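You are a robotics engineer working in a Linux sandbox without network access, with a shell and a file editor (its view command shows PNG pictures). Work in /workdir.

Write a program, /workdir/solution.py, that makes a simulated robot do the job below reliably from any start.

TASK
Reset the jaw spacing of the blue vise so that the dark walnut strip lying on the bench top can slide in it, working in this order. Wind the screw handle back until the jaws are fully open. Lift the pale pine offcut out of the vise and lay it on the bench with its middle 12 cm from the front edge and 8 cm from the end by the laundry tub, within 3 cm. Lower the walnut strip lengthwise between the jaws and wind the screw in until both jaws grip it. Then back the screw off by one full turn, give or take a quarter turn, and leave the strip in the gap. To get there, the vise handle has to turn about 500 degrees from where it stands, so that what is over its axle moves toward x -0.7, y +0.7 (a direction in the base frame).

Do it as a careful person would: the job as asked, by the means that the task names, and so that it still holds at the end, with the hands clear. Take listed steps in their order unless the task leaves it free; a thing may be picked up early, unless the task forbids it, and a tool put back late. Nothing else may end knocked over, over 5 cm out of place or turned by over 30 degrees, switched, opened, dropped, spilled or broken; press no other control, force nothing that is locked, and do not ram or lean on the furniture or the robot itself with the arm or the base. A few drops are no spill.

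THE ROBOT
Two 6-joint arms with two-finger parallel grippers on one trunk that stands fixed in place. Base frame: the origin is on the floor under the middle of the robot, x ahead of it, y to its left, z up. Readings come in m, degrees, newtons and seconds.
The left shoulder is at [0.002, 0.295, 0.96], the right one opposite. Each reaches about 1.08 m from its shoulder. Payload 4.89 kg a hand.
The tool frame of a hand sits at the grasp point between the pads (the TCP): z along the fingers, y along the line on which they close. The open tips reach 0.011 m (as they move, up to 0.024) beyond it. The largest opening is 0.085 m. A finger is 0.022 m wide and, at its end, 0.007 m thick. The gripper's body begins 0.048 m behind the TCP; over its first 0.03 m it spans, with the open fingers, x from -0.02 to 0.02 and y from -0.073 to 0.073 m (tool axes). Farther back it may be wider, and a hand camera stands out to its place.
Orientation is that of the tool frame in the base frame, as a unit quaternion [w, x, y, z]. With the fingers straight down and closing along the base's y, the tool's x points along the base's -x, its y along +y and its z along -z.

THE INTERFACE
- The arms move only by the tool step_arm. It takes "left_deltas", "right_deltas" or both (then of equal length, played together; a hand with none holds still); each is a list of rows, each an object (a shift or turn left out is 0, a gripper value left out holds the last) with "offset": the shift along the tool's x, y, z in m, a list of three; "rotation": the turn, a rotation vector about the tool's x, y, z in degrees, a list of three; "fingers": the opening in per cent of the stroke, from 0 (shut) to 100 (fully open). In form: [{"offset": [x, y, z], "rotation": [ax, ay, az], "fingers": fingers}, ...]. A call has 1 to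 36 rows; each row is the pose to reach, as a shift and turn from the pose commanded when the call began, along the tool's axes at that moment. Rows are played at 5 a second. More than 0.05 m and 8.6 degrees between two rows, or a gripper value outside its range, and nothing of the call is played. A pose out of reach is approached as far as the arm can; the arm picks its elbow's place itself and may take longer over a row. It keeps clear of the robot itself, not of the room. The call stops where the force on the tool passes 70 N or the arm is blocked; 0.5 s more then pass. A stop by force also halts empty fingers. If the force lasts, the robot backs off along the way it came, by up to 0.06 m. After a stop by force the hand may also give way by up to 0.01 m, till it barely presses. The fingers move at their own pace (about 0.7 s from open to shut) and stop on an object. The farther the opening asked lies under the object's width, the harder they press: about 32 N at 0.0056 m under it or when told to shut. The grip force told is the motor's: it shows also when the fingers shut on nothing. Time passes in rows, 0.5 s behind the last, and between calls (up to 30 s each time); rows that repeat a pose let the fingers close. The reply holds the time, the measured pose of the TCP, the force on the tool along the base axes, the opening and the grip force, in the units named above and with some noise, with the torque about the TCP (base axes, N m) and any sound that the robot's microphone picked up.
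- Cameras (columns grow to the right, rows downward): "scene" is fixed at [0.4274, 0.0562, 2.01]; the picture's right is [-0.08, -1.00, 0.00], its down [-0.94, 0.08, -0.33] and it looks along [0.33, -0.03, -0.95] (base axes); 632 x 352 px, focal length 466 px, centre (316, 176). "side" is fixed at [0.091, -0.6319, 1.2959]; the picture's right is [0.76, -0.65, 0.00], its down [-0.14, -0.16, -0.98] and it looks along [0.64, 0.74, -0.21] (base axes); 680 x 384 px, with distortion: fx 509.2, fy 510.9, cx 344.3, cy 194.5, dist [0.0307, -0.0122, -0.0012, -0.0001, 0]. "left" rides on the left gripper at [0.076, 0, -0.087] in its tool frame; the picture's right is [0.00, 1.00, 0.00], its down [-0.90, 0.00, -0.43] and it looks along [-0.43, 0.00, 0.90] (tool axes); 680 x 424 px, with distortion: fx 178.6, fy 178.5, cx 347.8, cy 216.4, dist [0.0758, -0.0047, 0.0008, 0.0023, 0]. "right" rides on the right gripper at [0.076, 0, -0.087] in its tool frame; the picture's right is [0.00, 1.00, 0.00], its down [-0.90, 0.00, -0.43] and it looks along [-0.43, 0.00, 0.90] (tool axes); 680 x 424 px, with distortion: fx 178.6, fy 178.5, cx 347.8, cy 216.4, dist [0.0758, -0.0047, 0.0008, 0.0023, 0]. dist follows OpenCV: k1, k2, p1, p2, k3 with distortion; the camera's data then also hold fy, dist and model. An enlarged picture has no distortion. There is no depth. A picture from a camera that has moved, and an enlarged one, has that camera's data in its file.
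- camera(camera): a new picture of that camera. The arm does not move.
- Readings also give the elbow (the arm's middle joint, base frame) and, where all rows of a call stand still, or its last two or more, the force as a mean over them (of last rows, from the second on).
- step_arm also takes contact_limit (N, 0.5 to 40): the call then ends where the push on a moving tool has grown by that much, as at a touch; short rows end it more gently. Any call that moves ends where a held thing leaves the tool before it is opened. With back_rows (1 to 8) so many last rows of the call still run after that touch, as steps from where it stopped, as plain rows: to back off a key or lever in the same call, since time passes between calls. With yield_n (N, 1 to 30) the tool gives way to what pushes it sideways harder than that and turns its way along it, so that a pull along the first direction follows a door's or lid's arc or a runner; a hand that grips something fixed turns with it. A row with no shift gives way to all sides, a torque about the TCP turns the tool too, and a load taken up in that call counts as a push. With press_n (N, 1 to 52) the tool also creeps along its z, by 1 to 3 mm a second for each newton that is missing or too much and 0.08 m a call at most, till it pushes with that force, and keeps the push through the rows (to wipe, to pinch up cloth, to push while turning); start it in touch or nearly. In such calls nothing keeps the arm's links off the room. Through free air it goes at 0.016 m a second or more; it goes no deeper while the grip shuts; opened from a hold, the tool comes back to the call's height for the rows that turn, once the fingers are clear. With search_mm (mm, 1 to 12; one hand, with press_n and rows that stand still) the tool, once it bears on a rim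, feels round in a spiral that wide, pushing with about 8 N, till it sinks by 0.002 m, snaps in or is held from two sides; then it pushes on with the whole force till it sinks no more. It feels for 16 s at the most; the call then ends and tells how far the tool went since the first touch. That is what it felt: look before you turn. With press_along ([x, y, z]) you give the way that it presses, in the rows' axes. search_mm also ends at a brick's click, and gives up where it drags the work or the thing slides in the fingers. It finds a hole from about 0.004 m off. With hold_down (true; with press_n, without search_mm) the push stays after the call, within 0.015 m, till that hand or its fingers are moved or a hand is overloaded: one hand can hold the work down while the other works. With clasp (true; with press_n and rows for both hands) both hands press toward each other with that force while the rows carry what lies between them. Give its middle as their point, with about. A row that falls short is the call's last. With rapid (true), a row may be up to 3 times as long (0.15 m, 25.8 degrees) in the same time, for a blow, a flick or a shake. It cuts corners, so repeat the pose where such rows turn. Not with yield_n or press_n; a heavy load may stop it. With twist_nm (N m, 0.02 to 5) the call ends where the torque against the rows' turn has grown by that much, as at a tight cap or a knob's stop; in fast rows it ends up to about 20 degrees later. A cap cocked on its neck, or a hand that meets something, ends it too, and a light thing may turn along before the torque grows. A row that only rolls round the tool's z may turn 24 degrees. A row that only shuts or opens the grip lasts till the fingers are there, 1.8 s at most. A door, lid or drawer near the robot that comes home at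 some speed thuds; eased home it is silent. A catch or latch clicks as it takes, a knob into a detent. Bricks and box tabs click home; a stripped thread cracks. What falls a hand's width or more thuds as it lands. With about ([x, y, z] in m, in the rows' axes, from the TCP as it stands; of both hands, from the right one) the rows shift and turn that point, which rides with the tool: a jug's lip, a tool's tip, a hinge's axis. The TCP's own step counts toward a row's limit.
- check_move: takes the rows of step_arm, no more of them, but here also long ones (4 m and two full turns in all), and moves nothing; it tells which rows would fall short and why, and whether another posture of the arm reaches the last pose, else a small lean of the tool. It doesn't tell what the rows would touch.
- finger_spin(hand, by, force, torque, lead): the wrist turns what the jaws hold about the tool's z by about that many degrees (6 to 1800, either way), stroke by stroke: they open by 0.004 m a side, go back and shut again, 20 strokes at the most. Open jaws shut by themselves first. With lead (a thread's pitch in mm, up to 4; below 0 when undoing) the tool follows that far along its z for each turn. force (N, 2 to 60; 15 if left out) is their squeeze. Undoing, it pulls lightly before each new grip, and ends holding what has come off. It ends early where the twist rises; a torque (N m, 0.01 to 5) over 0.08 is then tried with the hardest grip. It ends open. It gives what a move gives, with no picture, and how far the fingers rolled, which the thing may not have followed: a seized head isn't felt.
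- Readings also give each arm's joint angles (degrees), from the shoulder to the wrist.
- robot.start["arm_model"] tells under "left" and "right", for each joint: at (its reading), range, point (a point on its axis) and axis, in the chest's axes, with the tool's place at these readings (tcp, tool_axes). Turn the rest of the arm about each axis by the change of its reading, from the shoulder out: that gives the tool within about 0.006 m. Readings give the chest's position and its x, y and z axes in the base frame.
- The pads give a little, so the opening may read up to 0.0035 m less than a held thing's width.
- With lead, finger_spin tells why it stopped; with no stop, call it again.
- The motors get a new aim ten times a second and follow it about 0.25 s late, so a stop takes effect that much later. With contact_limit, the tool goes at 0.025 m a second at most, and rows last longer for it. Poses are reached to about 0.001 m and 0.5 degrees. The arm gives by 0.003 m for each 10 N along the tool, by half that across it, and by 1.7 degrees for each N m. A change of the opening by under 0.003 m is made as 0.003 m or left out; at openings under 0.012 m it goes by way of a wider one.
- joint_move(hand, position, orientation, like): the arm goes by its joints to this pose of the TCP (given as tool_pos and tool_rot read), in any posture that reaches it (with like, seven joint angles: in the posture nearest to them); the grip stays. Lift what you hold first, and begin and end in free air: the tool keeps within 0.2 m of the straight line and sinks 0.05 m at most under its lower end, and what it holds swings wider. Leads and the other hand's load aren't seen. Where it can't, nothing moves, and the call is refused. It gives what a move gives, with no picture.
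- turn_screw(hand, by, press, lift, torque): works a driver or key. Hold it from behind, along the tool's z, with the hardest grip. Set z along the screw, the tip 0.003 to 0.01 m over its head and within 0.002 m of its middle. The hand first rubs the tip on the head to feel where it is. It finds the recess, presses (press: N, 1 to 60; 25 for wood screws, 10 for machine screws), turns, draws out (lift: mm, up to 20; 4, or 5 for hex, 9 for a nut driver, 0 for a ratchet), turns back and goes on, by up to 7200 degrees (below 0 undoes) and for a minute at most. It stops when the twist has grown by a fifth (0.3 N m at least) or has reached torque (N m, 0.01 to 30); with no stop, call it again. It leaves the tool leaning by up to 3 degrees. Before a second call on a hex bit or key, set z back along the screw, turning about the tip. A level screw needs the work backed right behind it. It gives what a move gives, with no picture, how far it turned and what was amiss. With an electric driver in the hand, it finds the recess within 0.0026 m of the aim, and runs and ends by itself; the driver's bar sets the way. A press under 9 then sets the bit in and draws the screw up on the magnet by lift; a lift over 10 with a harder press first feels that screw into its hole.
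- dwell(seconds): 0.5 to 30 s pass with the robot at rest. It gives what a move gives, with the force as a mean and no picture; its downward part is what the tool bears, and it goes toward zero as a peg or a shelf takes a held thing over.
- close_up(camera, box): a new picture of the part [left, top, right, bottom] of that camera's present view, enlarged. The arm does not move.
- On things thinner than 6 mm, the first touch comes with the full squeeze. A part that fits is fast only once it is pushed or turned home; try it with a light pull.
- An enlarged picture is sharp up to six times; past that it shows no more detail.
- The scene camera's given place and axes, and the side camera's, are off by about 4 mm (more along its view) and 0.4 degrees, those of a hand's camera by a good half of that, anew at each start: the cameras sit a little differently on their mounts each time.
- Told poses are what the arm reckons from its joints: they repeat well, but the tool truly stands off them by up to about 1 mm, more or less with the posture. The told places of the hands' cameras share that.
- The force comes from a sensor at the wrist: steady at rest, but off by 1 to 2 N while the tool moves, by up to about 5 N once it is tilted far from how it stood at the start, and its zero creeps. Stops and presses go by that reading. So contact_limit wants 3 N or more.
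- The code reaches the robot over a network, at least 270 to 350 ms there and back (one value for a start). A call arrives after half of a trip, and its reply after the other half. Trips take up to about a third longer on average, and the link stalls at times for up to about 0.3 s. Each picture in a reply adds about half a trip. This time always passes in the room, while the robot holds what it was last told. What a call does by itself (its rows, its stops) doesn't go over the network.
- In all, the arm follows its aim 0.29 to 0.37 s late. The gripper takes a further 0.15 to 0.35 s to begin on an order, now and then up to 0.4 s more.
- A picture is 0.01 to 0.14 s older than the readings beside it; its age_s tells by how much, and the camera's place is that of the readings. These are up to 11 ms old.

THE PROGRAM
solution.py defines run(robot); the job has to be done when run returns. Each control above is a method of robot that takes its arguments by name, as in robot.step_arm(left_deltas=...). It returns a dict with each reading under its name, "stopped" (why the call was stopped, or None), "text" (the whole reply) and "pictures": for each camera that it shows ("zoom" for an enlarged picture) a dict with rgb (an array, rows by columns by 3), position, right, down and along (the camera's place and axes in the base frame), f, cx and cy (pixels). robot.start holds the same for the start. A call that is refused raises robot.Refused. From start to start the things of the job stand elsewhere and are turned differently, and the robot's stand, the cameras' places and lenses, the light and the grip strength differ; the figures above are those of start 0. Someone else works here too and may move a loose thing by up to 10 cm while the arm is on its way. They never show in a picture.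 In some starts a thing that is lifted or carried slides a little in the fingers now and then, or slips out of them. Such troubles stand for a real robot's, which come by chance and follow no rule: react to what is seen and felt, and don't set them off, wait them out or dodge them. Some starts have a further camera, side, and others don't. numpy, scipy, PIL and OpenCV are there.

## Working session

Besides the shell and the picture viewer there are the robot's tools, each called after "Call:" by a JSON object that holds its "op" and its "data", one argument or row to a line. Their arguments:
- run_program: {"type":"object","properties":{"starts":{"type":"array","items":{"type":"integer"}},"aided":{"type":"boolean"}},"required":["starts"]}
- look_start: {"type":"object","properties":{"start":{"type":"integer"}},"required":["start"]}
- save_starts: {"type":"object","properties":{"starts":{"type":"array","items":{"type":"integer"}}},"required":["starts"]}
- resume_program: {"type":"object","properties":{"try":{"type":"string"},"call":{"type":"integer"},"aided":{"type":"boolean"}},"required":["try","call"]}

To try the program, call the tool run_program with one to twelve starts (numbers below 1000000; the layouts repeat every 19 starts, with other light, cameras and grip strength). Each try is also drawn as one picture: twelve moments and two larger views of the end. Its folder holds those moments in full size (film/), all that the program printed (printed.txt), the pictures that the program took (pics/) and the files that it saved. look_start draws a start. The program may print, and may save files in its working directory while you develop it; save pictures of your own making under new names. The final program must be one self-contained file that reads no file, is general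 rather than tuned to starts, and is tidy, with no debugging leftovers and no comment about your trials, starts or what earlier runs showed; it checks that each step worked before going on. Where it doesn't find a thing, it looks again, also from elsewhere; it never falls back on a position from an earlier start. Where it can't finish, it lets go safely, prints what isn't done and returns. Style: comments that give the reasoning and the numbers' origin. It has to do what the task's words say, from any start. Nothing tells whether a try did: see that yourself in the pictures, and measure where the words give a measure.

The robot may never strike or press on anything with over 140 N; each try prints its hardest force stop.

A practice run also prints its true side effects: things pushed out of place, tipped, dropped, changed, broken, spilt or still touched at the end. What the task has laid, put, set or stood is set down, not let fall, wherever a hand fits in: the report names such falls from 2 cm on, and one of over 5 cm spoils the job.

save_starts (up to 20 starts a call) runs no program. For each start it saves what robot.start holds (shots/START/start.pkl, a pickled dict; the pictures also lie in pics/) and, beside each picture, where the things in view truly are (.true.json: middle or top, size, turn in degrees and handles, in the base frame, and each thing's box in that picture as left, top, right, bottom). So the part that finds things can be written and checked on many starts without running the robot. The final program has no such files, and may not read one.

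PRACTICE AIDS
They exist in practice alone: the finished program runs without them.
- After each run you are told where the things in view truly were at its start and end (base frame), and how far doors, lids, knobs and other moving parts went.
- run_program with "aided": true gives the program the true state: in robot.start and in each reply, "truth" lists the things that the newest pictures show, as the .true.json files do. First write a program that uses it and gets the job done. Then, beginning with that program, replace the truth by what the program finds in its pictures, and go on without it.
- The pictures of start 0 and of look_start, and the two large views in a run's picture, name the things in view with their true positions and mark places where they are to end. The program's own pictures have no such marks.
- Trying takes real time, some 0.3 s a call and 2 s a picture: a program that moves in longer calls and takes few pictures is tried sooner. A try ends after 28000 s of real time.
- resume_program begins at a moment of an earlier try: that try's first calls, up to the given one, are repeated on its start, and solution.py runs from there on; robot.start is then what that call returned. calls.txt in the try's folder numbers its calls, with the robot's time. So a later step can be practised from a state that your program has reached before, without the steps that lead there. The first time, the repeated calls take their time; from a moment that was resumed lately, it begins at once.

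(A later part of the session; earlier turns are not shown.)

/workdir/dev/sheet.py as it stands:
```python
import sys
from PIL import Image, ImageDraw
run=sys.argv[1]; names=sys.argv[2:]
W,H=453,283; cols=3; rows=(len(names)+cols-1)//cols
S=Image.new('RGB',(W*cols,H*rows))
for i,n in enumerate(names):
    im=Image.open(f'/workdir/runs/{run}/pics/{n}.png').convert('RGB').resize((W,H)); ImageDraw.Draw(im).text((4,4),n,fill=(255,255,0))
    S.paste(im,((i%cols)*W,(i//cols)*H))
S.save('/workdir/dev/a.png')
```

View /workdir/dev/a.png

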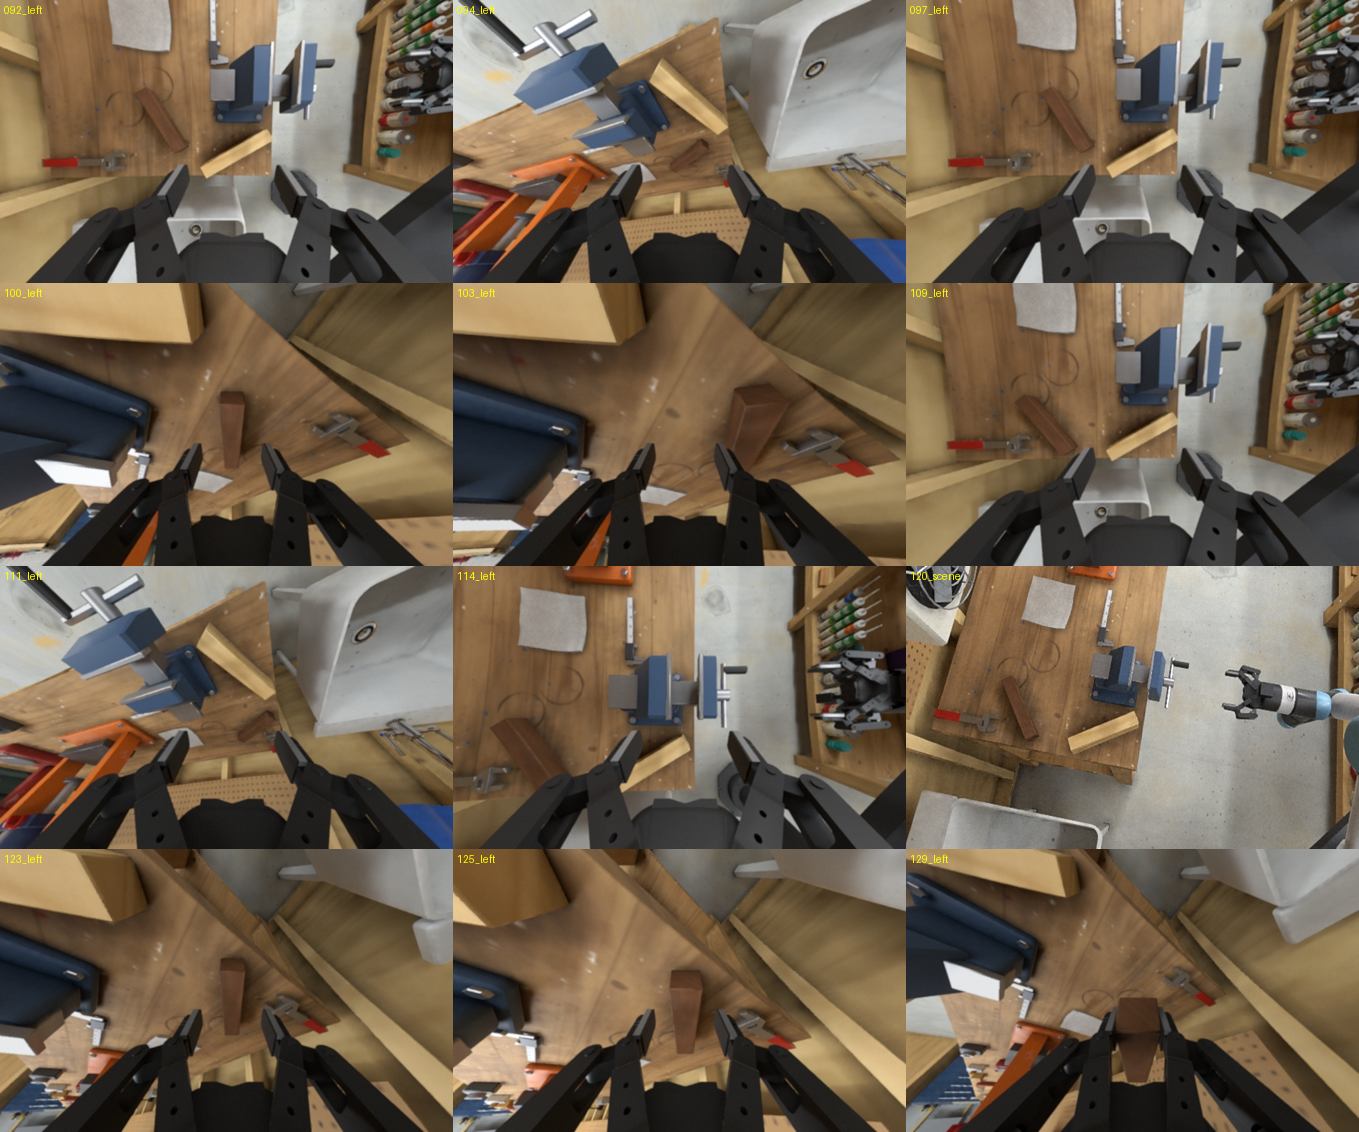

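Call:
{"op": "run_program", "data": {
  "starts": [406,407,408,409,410,411]
}}

```text
start 406: the program ran to its end; ended at 390 s after 156 calls; force stops 0; side effects: none; picture: runs/041_start406/film.png
truly, at the start (base frame, m): vise handle middle [0.813, -0.161, 0.96], turned to 499.8 degrees (shut 0.0, open 2820.0); pine offcut middle [0.887, -0.103, 1.03], turned 135.0 degrees; machine bench front top [1.86, -0.969, 0.9], turned 135.0 degrees; walnut offcut middle [1.029, 0.118, 0.919], turned -43.0 degrees
truly, at the end (base frame, m): vise handle middle [0.817, -0.171, 0.985], turned to 264.6 degrees (shut 0.0, open 2820.0); pine offcut middle [0.828, 0.076, 0.93], turned 75.0 degrees; machine bench front top [1.86, -0.969, 0.9], turned 135.0 degrees; walnut offcut middle [0.883, -0.108, 1.019], turned -45.0 degrees; vise jaws top [0.884, -0.106, 1.0], turned -45.0 degrees
truly, parts that move: vise handle turns from 0 (shut) to 2820 (open) degrees: 499.8 at the start, -0 to 624.3 on the way, 264.6 at the end; vise jaw slides from 0 (shut) to 47 (open) mm: 8.3 at the start, -0 to 10.4 on the way, 4.4 at the end; second caliper slider slides from 0 (shut) to 130 (open) mm: -0 at the start, -0 to -0 on the way, -0 at the end; third adjustable wrench jaw slides from 0 (shut) to 27 (open) mm: 0 at the start, 0 to 0 on the way, 0 at the end; air filter fan turns from 0 (shut) to 360 (open) degrees: -0 at the start, -0 to -0 on the way, -0 at the end

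start 407: the program ran to its end; ended at 384 s after 157 calls; force stops 0; side effects: none; picture: runs/041_start407/film.png
truly, at the start (base frame, m): vise handle middle [0.813, -0.161, 0.96], turned to 499.8 degrees (shut 0.0, open 2820.0); pine offcut middle [0.887, -0.103, 1.03], turned 135.0 degrees; machine bench front top [1.86, -0.969, 0.9], turned 135.0 degrees; walnut offcut middle [1.025, 0.224, 0.919], turned -49.0 degrees
truly, at the end (base frame, m): vise handle middle [0.817, -0.171, 0.985], turned to 264.4 degrees (shut 0.0, open 2820.0); pine offcut middle [0.829, 0.077, 0.93], turned 75.0 degrees; machine bench front top [1.86, -0.969, 0.9], turned 135.0 degrees; walnut offcut middle [0.882, -0.107, 1.019], turned -45.0 degrees; vise jaws top [0.884, -0.106, 1.0], turned -45.0 degrees
truly, parts that move: vise handle turns from 0 (shut) to 2820 (open) degrees: 499.8 at the start, 0 to 623.5 on the way, 264.4 at the end; vise jaw slides from 0 (shut) to 47 (open) mm: 8.3 at the start, 0 to 10.4 on the way, 4.4 at the end; second caliper slider slides from 0 (shut) to 130 (open) mm: -0 at the start, -0 to -0 on the way, -0 at the end; air filter fan turns from 0 (shut) to 360 (open) degrees: -0 at the start, -0 to -0 on the way, -0 at the end; third adjustable wrench jaw slides from 0 (shut) to 27 (open) mm: 0 at the start, 0 to 0 on the way, 0 at the end

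start 408: the program ran to its end; ended at 420 s after 158 calls; force stops 0; side effects: none; picture: runs/041_start408/film.png
truly, at the start (base frame, m): vise handle middle [0.813, -0.161, 0.96], turned to 499.8 degrees (shut 0.0, open 2820.0); pine offcut middle [0.887, -0.103, 1.03], turned 135.0 degrees; machine bench front top [1.86, -0.969, 0.9], turned 135.0 degrees; walnut offcut middle [1.063, 0.155, 0.919], turned -67.0 degrees
truly, at the end (base frame, m): vise handle middle [0.817, -0.171, 0.985], turned to 264.1 degrees (shut 0.0, open 2820.0); pine offcut middle [0.829, 0.076, 0.93], turned 75.0 degrees; machine bench front top [1.86, -0.969, 0.9], turned 135.0 degrees; walnut offcut middle [0.874, -0.098, 1.019], turned -45.0 degrees; vise jaws top [0.884, -0.106, 1.0], turned -45.0 degrees
truly, parts that move: vise handle turns from 0 (shut) to 2820 (open) degrees: 499.8 at the start, -0 to 623.7 on the way, 264.1 at the end; vise jaw slides from 0 (shut) to 47 (open) mm: 8.3 at the start, -0 to 10.4 on the way, 4.4 at the end; second caliper slider slides from 0 (shut) to 130 (open) mm: -0 at the start, -0 to -0 on the way, -0 at the end; air filter fan turns from 0 (shut) to 360 (open) degrees: -0 at the start, -0 to -0 on the way, -0 at the end; third adjustable wrench jaw slides from 0 (shut) to 27 (open) mm: 0 at the start, 0 to 0 on the way, 0 at the end; air filter speed dial turns from 0 (shut) to 120 (open) degrees: -0 at the start, -0 to -0 on the way, -0 at the end

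start 409: the program ran to its end; ended at 393 s after 157 calls; force stops 0; side effects: none; picture: runs/041_start409/film.png
truly, at the start (base frame, m): vise handle middle [0.813, -0.161, 0.96], turned to 499.8 degrees (shut 0.0, open 2820.0); pine offcut middle [0.887, -0.103, 1.03], turned 135.0 degrees; machine bench front top [1.86, -0.969, 0.9], turned 135.0 degrees; walnut offcut middle [1.081, 0.197, 0.919], turned 18.0 degrees
truly, at the end (base frame, m): vise handle middle [0.817, -0.171, 0.985], turned to 264.9 degrees (shut 0.0, open 2820.0); pine offcut middle [0.828, 0.078, 0.93], turned 75.0 degrees; machine bench front top [1.86, -0.969, 0.9], turned 135.0 degrees; walnut offcut middle [0.877, -0.102, 1.019], turned -45.0 degrees; vise jaws top [0.884, -0.106, 1.0], turned -45.0 degrees
truly, parts that move: vise handle turns from 0 (shut) to 2820 (open) degrees: 499.8 at the start, -0 to 624 on the way, 264.9 at the end; vise jaw slides from 0 (shut) to 47 (open) mm: 8.3 at the start, -0 to 10.4 on the way, 4.4 at the end; second caliper slider slides from 0 (shut) to 130 (open) mm: -0 at the start, -0 to -0 on the way, -0 at the end; third adjustable wrench jaw slides from 0 (shut) to 27 (open) mm: 0 at the start, 0 to 0 on the way, 0 at the end; air filter fan turns from 0 (shut) to 360 (open) degrees: -0 at the start, -0 to -0 on the way, -0 at the end; air filter speed dial turns from 0 (shut) to 120 (open) degrees: -0 at the start, -0 to -0 on the way, -0 at the end

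start 410: the program ran to its end; ended at 407 s after 157 calls; force stops 0; side effects: none; picture: runs/041_start410/film.png
truly, at the start (base frame, m): vise handle middle [0.813, -0.161, 0.96], turned to 499.8 degrees (shut 0.0, open 2820.0); pine offcut middle [0.887, -0.103, 1.03], turned 135.0 degrees; machine bench front top [1.86, -0.969, 0.9], turned 135.0 degrees; walnut offcut middle [1.073, 0.207, 0.919], turned 137.0 degrees
truly, at the end (base frame, m): vise handle middle [0.817, -0.171, 0.985], turned to 265.3 degrees (shut 0.0, open 2820.0); pine offcut middle [0.83, 0.078, 0.93], turned 75.0 degrees; machine bench front top [1.86, -0.969, 0.9], turned 135.0 degrees; walnut offcut middle [0.878, -0.103, 1.019], turned 135.0 degrees; vise jaws top [0.884, -0.106, 1.0], turned -45.0 degrees
truly, parts that move: vise handle turns from 0 (shut) to 2820 (open) degrees: 499.8 at the start, -0 to 624.8 on the way, 265.3 at the end; vise jaw slides from 0 (shut) to 47 (open) mm: 8.3 at the start, -0 to 10.4 on the way, 4.4 at the end; second caliper slider slides from 0 (shut) to 130 (open) mm: -0 at the start, -0 to -0 on the way, -0 at the end; air filter fan turns from 0 (shut) to 360 (open) degrees: -0 at the start, -0 to -0 on the way, -0 at the end; third adjustable wrench jaw slides from 0 (shut) to 27 (open) mm: 0 at the start, 0 to 0 on the way, 0 at the end; air filter speed dial turns from 0 (shut) to 120 (open) degrees: -0 at the start, -0 to -0 on the way, -0 at the end

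start 411: the program ran to its end; ended at 472 s after 177 calls; force stops 0; side effects: none; picture: runs/041_start411/film.png
truly, at the start (base frame, m): vise handle middle [0.813, -0.161, 0.96], turned to 499.8 degrees (shut 0.0, open 2820.0); pine offcut middle [0.887, -0.103, 1.03], turned 135.0 degrees; walnut offcut middle [1.022, 0.216, 0.919], turned 0.0 degrees
truly, at the end (base frame, m): vise handle middle [0.817, -0.171, 0.985], turned to 265.8 degrees (shut 0.0, open 2820.0); pine offcut middle [0.829, 0.077, 0.93], turned 74.0 degrees; machine bench front top [1.86, -0.969, 0.9], turned 135.0 degrees; walnut offcut middle [0.883, -0.107, 1.019], turned -45.0 degrees; vise jaws top [0.884, -0.106, 1.0], turned -45.0 degrees
truly, parts that move: vise handle turns from 0 (shut) to 2820 (open) degrees: 499.8 at the start, -0 to 624.9 on the way, 265.8 at the end; vise jaw slides from 0 (shut) to 47 (open) mm: 8.3 at the start, -0 to 10.4 on the way, 4.4 at the end; second caliper slider slides from 0 (shut) to 130 (open) mm: -0 at the start, -0 to -0 on the way, -0 at the end; air filter fan turns from 0 (shut) to 360 (open) degrees: -0 at the start, -0 to -0 on the way, -0 at the end; third adjustable wrench jaw slides from 0 (shut) to 27 (open) mm: 0 at the start, 0 to 0 on the way, 0 at the end; air filter speed dial turns from 0 (shut) to 120 (open) degrees: -0 at the start, -0 to -0 on the way, -0 at the end
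```

```bash
cd /workdir; cat runs/041_*/printed.txt; ls runs/041_start411/pics/*.png | xargs -n1 basename | tr '\n' ' '; python dev/sheet.py 041_start411 $(ls runs/041_start411/pics/*.png | xargs -n1 basename | sed 's/.png//' | sed -n 13,27p)
```

```text
000_left.png 000_right.png 000_scene.png 000_side.png 001_scene.png 004_left.png 007_left.png 009_left.png 015_right.png 019_right.png 022_right.png 026_left.png 067_left.png 069_left.png 072_left.png 077_left.png 082_left.png 091_left.png 094_left.png 096_left.png 100_left.png 102_left.png 108_left.png 110_left.png 113_left.png 116_left.png 119_scene.png 122_left.png 124_left.png 128_left.png 132_left.png 140_left.png 204_right.png 208_right.png 210_right.png 215_scene.png 
```

View /workdir/dev/a.png

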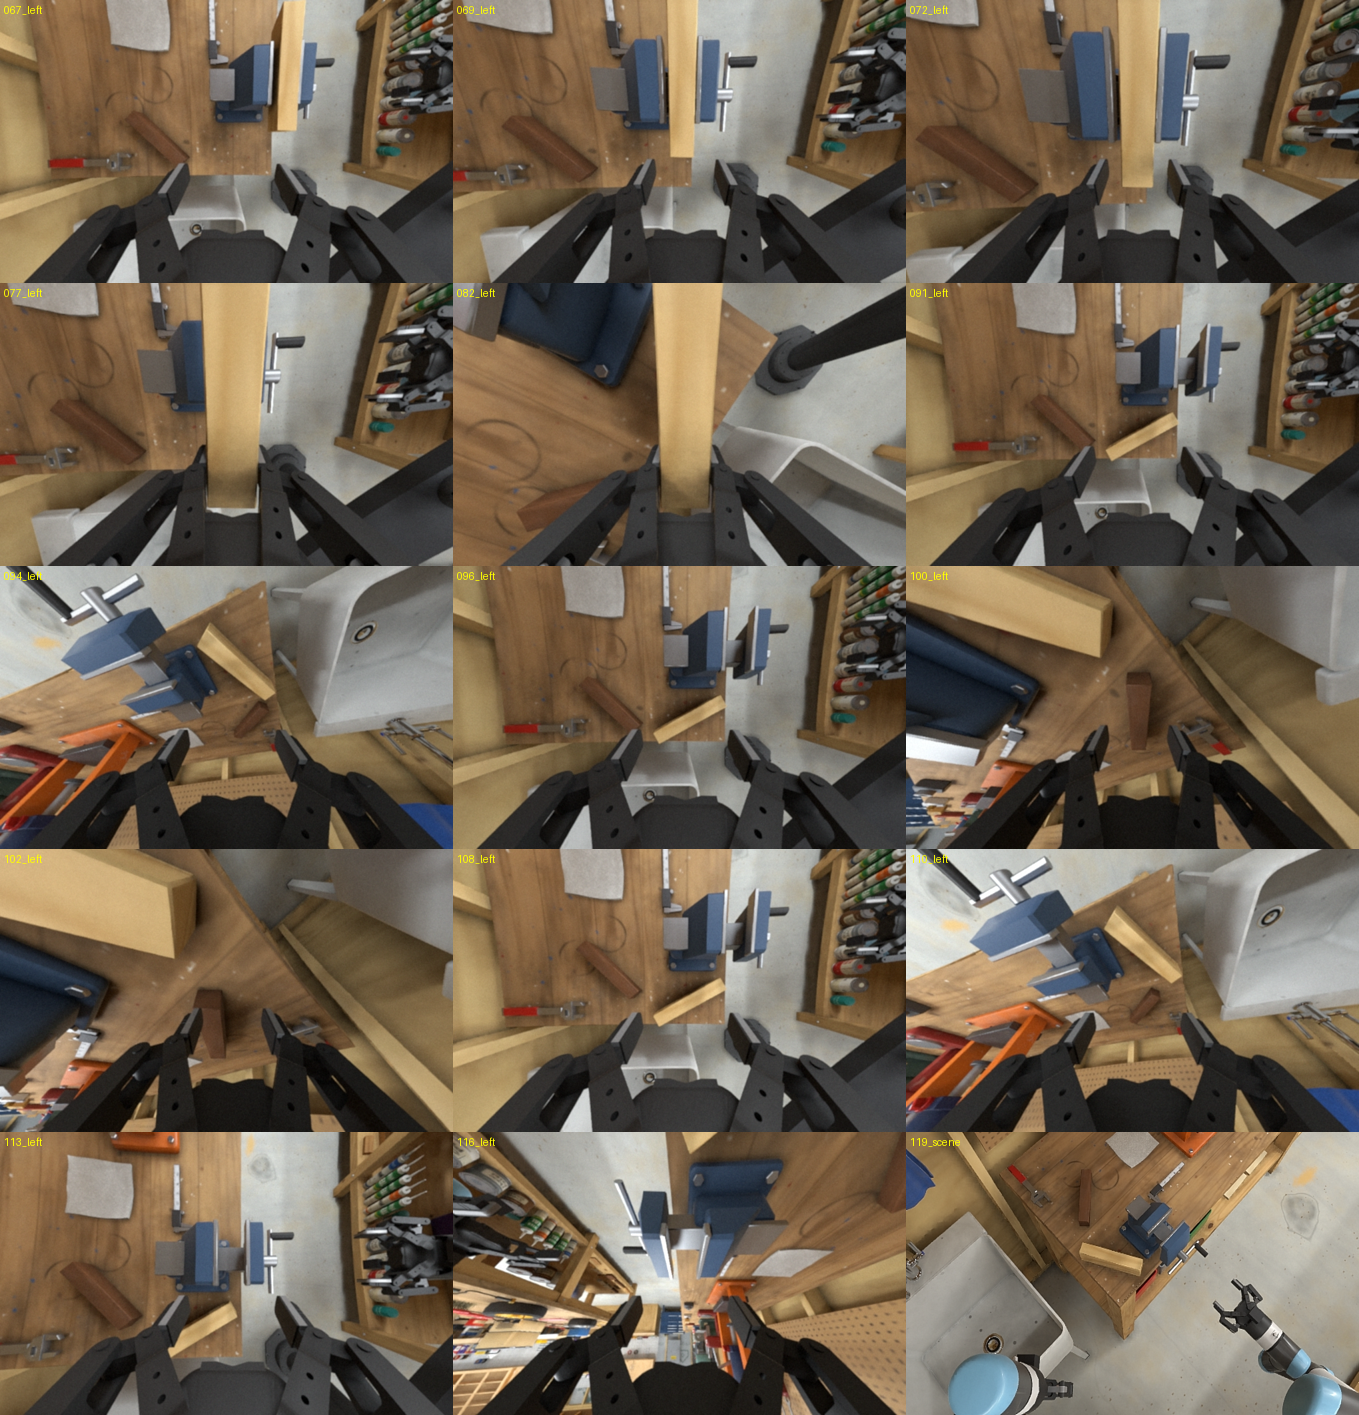

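Call:
{"op": "run_program", "data": {
  "starts": [412,413,414,415,416,417]
}}

```text
start 412: the program ran to its end; ended at 392 s after 156 calls; force stops 0; side effects: none; picture: runs/042_start412/film.png
truly, at the start (base frame, m): vise handle middle [0.813, -0.161, 0.96], turned to 499.8 degrees (shut 0.0, open 2820.0); pine offcut middle [0.892, -0.108, 1.03], turned 135.0 degrees; machine bench front top [1.86, -0.969, 0.9], turned 135.0 degrees; walnut offcut middle [1.048, 0.137, 0.919], turned -65.0 degrees
truly, at the end (base frame, m): vise handle middle [0.817, -0.171, 0.985], turned to 265.1 degrees (shut 0.0, open 2820.0); pine offcut middle [0.827, 0.076, 0.93], turned 75.0 degrees; machine bench front top [1.86, -0.969, 0.9], turned 135.0 degrees; walnut offcut middle [0.881, -0.105, 1.019], turned -45.0 degrees; vise jaws top [0.884, -0.106, 1.0], turned -45.0 degrees
truly, parts that move: vise handle turns from 0 (shut) to 2820 (open) degrees: 499.8 at the start, -0 to 624.5 on the way, 265.1 at the end; vise jaw slides from 0 (shut) to 47 (open) mm: 8.3 at the start, 0 to 10.4 on the way, 4.4 at the end; second caliper slider slides from 0 (shut) to 130 (open) mm: -0 at the start, -0 to -0 on the way, -0 at the end; third adjustable wrench jaw slides from 0 (shut) to 27 (open) mm: 0 at the start, 0 to 0 on the way, 0 at the end; air filter fan turns from 0 (shut) to 360 (open) degrees: -0 at the start, -0 to -0 on the way, -0 at the end; air filter speed dial turns from 0 (shut) to 120 (open) degrees: -0 at the start, -0 to -0 on the way, -0 at the end

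start 413: the program ran to its end; ended at 382 s after 159 calls; force stops 0; side effects: none; picture: runs/042_start413/film.png
truly, at the start (base frame, m): vise handle middle [0.848, -0.196, 0.96], turned to 499.8 degrees (shut 0.0, open 2820.0); pine offcut middle [0.922, -0.139, 1.03], turned 135.0 degrees; machine bench front top [1.895, -1.004, 0.9], turned 135.0 degrees; walnut offcut middle [1.052, 0.122, 0.919], turned -37.0 degrees
truly, at the end (base frame, m): vise handle middle [0.853, -0.206, 0.985], turned to 265.2 degrees (shut 0.0, open 2820.0); pine offcut middle [0.861, 0.039, 0.93], turned 75.0 degrees; machine bench front top [1.895, -1.004, 0.9], turned 135.0 degrees; walnut offcut middle [0.914, -0.138, 1.019], turned -45.0 degrees; vise jaws top [0.919, -0.141, 1.0], turned -45.0 degrees
truly, parts that move: vise handle turns from 0 (shut) to 2820 (open) degrees: 499.8 at the start, -0 to 624.9 on the way, 265.2 at the end; vise jaw slides from 0 (shut) to 47 (open) mm: 8.3 at the start, -0 to 10.4 on the way, 4.4 at the end; second caliper slider slides from 0 (shut) to 130 (open) mm: -0 at the start, -0 to -0 on the way, -0 at the end; air filter fan turns from 0 (shut) to 360 (open) degrees: -0 at the start, -0 to -0 on the way, -0 at the end; third adjustable wrench jaw slides from 0 (shut) to 27 (open) mm: 0 at the start, 0 to 0 on the way, 0 at the end; air filter speed dial turns from 0 (shut) to 120 (open) degrees: -0 at the start, -0 to -0 on the way, -0 at the end

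start 414: the program ran to its end; ended at 437 s after 167 calls; force stops 0; side effects: none; picture: runs/042_start414/film.png
truly, at the start (base frame, m): vise handle middle [0.813, -0.161, 0.96], turned to 499.8 degrees (shut 0.0, open 2820.0); pine offcut middle [0.887, -0.103, 1.03], turned 135.0 degrees; machine bench front top [1.86, -0.969, 0.9], turned 135.0 degrees; walnut offcut middle [1.041, 0.161, 0.919], turned 91.0 degrees; vise jaws top [0.884, -0.106, 1.0], turned -45.0 degrees
truly, at the end (base frame, m): vise handle middle [0.817, -0.171, 0.985], turned to 265.1 degrees (shut 0.0, open 2820.0); pine offcut middle [0.828, 0.077, 0.93], turned 74.0 degrees; machine bench front top [1.86, -0.969, 0.9], turned 135.0 degrees; walnut offcut middle [0.875, -0.099, 1.019], turned 135.0 degrees; vise jaws top [0.884, -0.106, 1.0], turned -45.0 degrees
truly, parts that move: vise handle turns from 0 (shut) to 2820 (open) degrees: 499.8 at the start, -0 to 624.7 on the way, 265.1 at the end; vise jaw slides from 0 (shut) to 47 (open) mm: 8.3 at the start, -0 to 10.4 on the way, 4.4 at the end; second caliper slider slides from 0 (shut) to 130 (open) mm: -0 at the start, -0 to -0 on the way, -0 at the end; air filter fan turns from 0 (shut) to 360 (open) degrees: -0 at the start, -0 to -0 on the way, -0 at the end; third adjustable wrench jaw slides from 0 (shut) to 27 (open) mm: 0 at the start, 0 to 0 on the way, 0 at the end

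start 415: the program ran to its end; ended at 386 s after 159 calls; force stops 0; side effects: none; picture: runs/042_start415/film.png
truly, at the start (base frame, m): vise handle middle [0.813, -0.161, 0.96], turned to 499.8 degrees (shut 0.0, open 2820.0); pine offcut middle [0.887, -0.103, 1.03], turned 135.0 degrees; machine bench front top [1.86, -0.969, 0.9], turned 135.0 degrees; walnut offcut middle [1.009, 0.122, 0.919], turned 135.0 degrees
truly, at the end (base frame, m): vise handle middle [0.817, -0.171, 0.985], turned to 265.3 degrees (shut 0.0, open 2820.0); pine offcut middle [0.829, 0.078, 0.93], turned 74.0 degrees; machine bench front top [1.86, -0.969, 0.9], turned 135.0 degrees; walnut offcut middle [0.883, -0.107, 1.019], turned 135.0 degrees; vise jaws top [0.884, -0.106, 1.0], turned -45.0 degrees
truly, parts that move: vise handle turns from 0 (shut) to 2820 (open) degrees: 499.8 at the start, -0 to 624.9 on the way, 265.3 at the end; vise jaw slides from 0 (shut) to 47 (open) mm: 8.3 at the start, -0 to 10.4 on the way, 4.4 at the end; third adjustable wrench jaw slides from 0 (shut) to 27 (open) mm: 0 at the start, 0 to 0 on the way, 0 at the end; second caliper slider slides from 0 (shut) to 130 (open) mm: -0 at the start, -0 to -0 on the way, -0 at the end; air filter fan turns from 0 (shut) to 360 (open) degrees: -0 at the start, -0 to -0 on the way, -0 at the end

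start 416: the program ran to its end; ended at 460 s after 182 calls; force stops 0; side effects: none; picture: runs/042_start416/film.png
truly, at the start (base frame, m): vise handle middle [0.813, -0.161, 0.96], turned to 499.8 degrees (shut 0.0, open 2820.0); pine offcut middle [0.887, -0.103, 1.03], turned 135.0 degrees; machine bench front top [1.86, -0.969, 0.9], turned 135.0 degrees; walnut offcut middle [1.034, 0.188, 0.919], turned 171.0 degrees
truly, at the end (base frame, m): vise handle middle [0.817, -0.171, 0.985], turned to 264.9 degrees (shut 0.0, open 2820.0); pine offcut middle [0.828, 0.077, 0.93], turned 75.0 degrees; machine bench front top [1.86, -0.969, 0.9], turned 135.0 degrees; walnut offcut middle [0.883, -0.107, 1.019], turned 135.0 degrees; vise jaws top [0.884, -0.106, 1.0], turned -45.0 degrees
truly, parts that move: vise handle turns from 0 (shut) to 2820 (open) degrees: 499.8 at the start, -0 to 624.5 on the way, 264.9 at the end; vise jaw slides from 0 (shut) to 47 (open) mm: 8.3 at the start, -0 to 10.4 on the way, 4.4 at the end; second caliper slider slides from 0 (shut) to 130 (open) mm: -0 at the start, -0 to -0 on the way, -0 at the end; air filter fan turns from 0 (shut) to 360 (open) degrees: -0 at the start, -0 to -0 on the way, -0 at the end; third adjustable wrench jaw slides from 0 (shut) to 27 (open) mm: 0 at the start, 0 to 0 on the way, 0 at the end; air filter speed dial turns from 0 (shut) to 120 (open) degrees: -0 at the start, -0 to -0 on the way, -0 at the end

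start 417: the program ran to its end; ended at 403 s after 162 calls; force stops 0; side effects: none; picture: runs/042_start417/film.png
truly, at the start (base frame, m): vise handle middle [0.813, -0.161, 0.96], turned to 499.8 degrees (shut 0.0, open 2820.0); pine offcut middle [0.887, -0.103, 1.03], turned 135.0 degrees; machine bench front top [1.86, -0.969, 0.9], turned 135.0 degrees; walnut offcut middle [1.015, 0.117, 0.919], turned 131.0 degrees
truly, at the end (base frame, m): vise handle middle [0.817, -0.171, 0.985], turned to 265.1 degrees (shut 0.0, open 2820.0); pine offcut middle [0.829, 0.076, 0.93], turned 75.0 degrees; machine bench front top [1.86, -0.969, 0.9], turned 135.0 degrees; walnut offcut middle [0.884, -0.108, 1.019], turned 135.0 degrees; vise jaws top [0.884, -0.106, 1.0], turned -45.0 degrees
truly, parts that move: vise handle turns from 0 (shut) to 2820 (open) degrees: 499.8 at the start, -0 to 624.2 on the way, 265.1 at the end; vise jaw slides from 0 (shut) to 47 (open) mm: 8.3 at the start, -0 to 10.4 on the way, 4.4 at the end; second caliper slider slides from 0 (shut) to 130 (open) mm: -0 at the start, -0 to -0 on the way, -0 at the end; third adjustable wrench jaw slides from 0 (shut) to 27 (open) mm: 0 at the start, 0 to 0 on the way, 0 at the end; air filter fan turns from 0 (shut) to 360 (open) degrees: -0 at the start, -0 to -0 on the way, -0 at the end
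```

```bash
cd /workdir; cat runs/042_*/printed.txt; for s in 414 416; do ls runs/042_start$s/pics/*.png | xargs -n1 basename | tr '\n' ' '; echo; done; python dev/sheet.py 042_start416 $(ls runs/042_start416/pics/*.png | xargs -n1 basename | sed 's/.png//' | sed -n 15,32p)
```

```text
000_left.png 000_right.png 000_scene.png 000_side.png 001_scene.png 004_left.png 007_left.png 009_left.png 015_right.png 019_right.png 022_right.png 026_left.png 068_left.png 070_left.png 073_left.png 078_left.png 083_left.png 092_left.png 094_left.png 097_left.png 099_left.png 107_left.png 109_left.png 111_left.png 116_left.png 120_left.png 128_left.png 193_right.png 196_right.png 198_right.png 204_scene.png 
000_left.png 000_right.png 000_scene.png 000_side.png 001_scene.png 004_left.png 007_left.png 009_left.png 015_right.png 019_right.png 022_right.png 026_left.png 068_left.png 070_left.png 073_left.png 078_left.png 083_left.png 092_left.png 094_left.png 098_left.png 100_left.png 111_left.png 113_left.png 116_left.png 119_left.png 122_scene.png 126_left.png 128_left.png 133_left.png 136_left.png 145_left.png 209_right.png 212_right.png 215_right.png 220_scene.png 
```

View /workdir/dev/a.png

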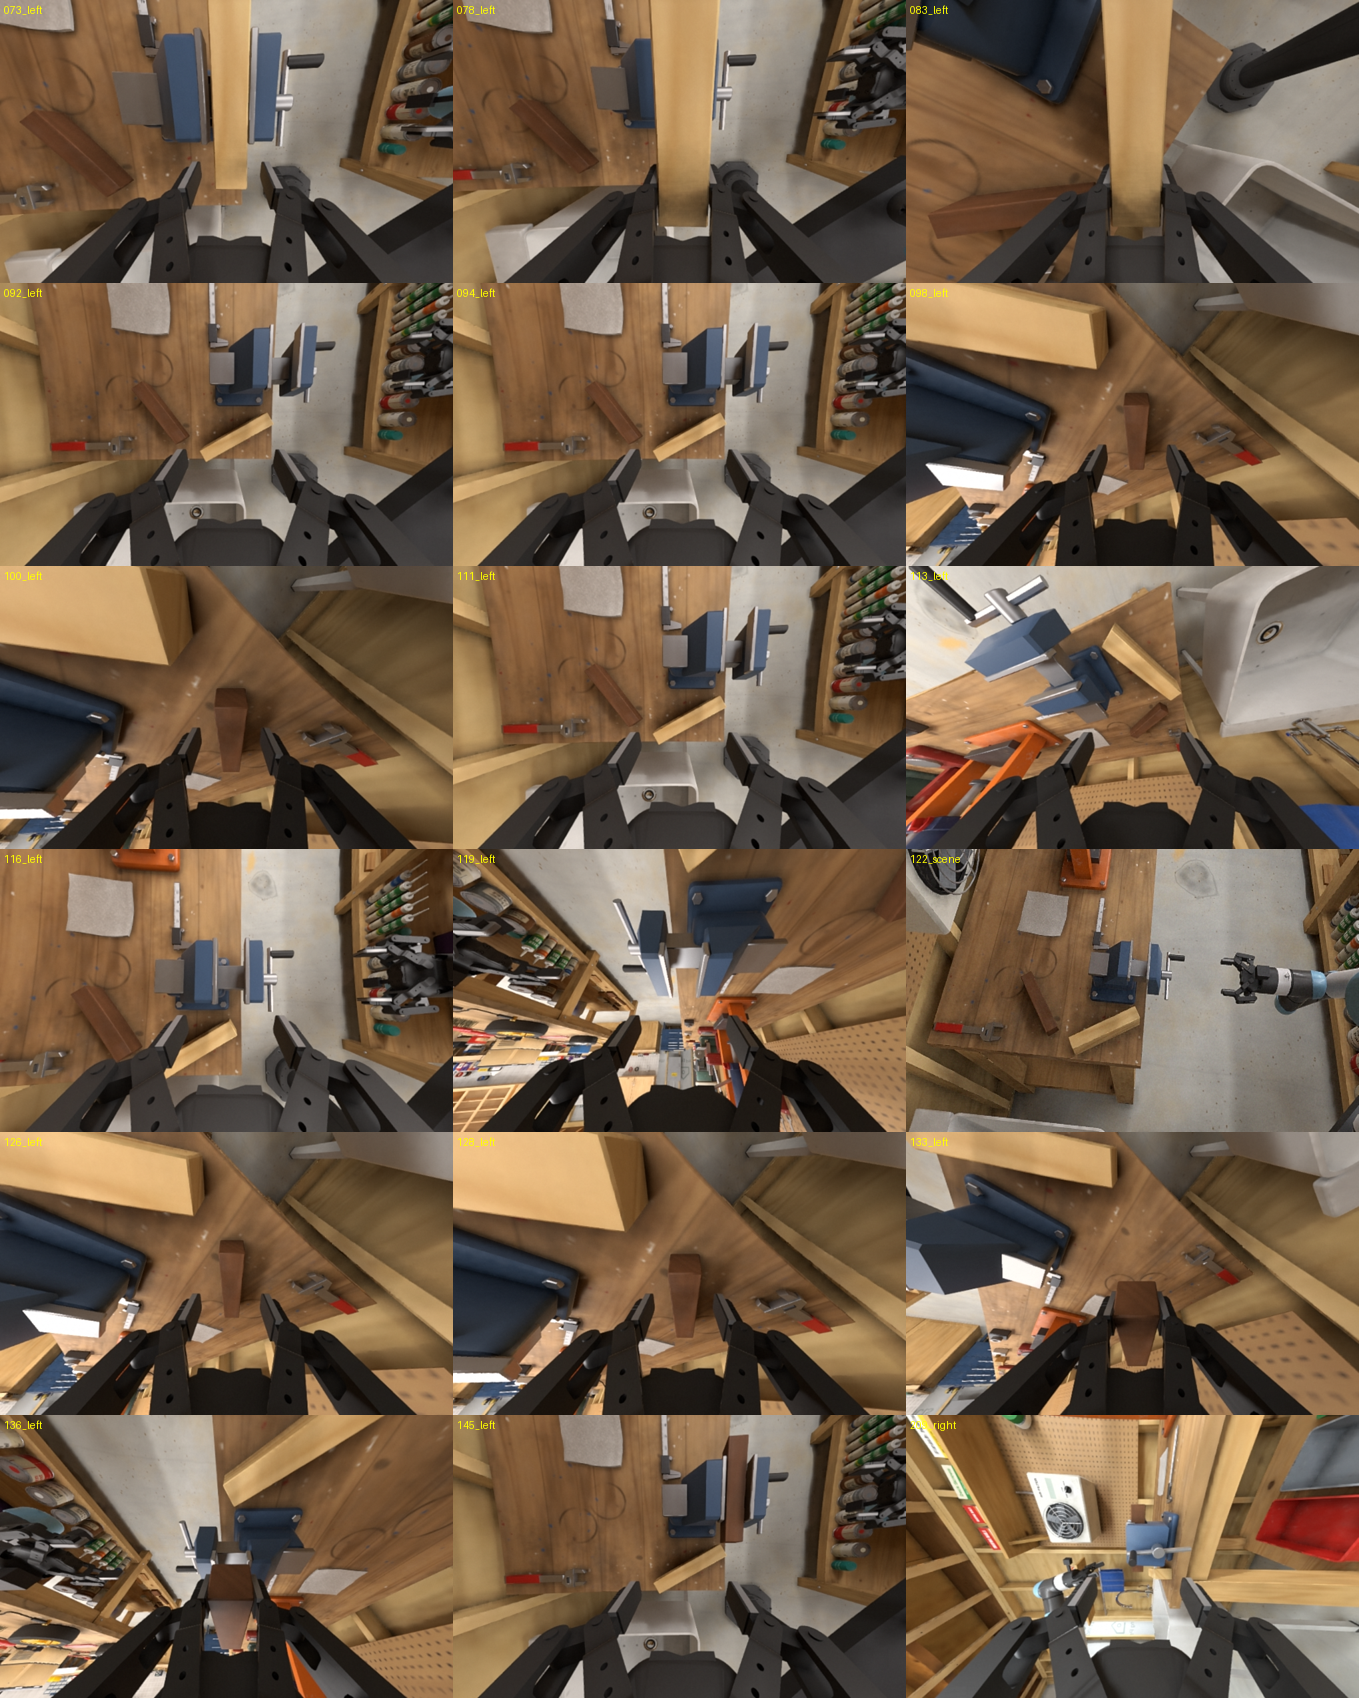

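```bash
cd /workdir && sed -n 66,92p runs/042_start416/calls.txt | tr '\n' ';'; echo; sed -n 66,95p runs/042_start414/calls.txt | tr '\n' ';'; python dev/sheet.py 042_start414 092_left 094_left 097_left 099_left 107_left 109_left 111_left 116_left 120_left
```

```text
66 163.8 s step_arm;67 167.5 s step_arm;68 167.8 s camera;69 170.9 s step_arm;70 171.2 s camera;71 177.7 s step_arm;72 179.2 s step_arm;73 179.5 s camera;74 181.7 s step_arm;75 182.0 s camera;76 185.6 s step_arm;77 187.7 s step_arm;78 189.4 s step_arm;79 190.8 s step_arm;80 192.9 s step_arm;81 195.4 s step_arm;82 200.8 s step_arm;83 202.1 s step_arm;84 202.4 s camera;85 208.3 s step_arm;86 208.6 s camera;87 214.4 s step_arm;88 214.7 s camera;89 221.0 s step_arm;90 223.2 s step_arm;91 223.5 s camera;92 231.4 s step_arm;
66 172.8 s step_arm;67 176.9 s step_arm;68 177.2 s camera;69 184.1 s step_arm;70 184.6 s camera;71 190.8 s step_arm;72 191.1 s camera;73 197.9 s step_arm;74 198.2 s camera;75 200.9 s step_arm;76 203.3 s step_arm;77 206.3 s step_arm;78 208.3 s step_arm;79 212.5 s step_arm;80 212.9 s camera;81 218.9 s step_arm;82 219.3 s camera;83 221.7 s step_arm;84 222.1 s camera;85 225.8 s step_arm;86 228.5 s step_arm;87 232.9 s step_arm;88 233.2 s camera;89 235.4 s step_arm;90 241.1 s step_arm;91 241.4 s camera;92 243.8 s step_arm;93 249.1 s step_arm;94 250.6 s step_arm;95 252.6 s step_arm;
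```

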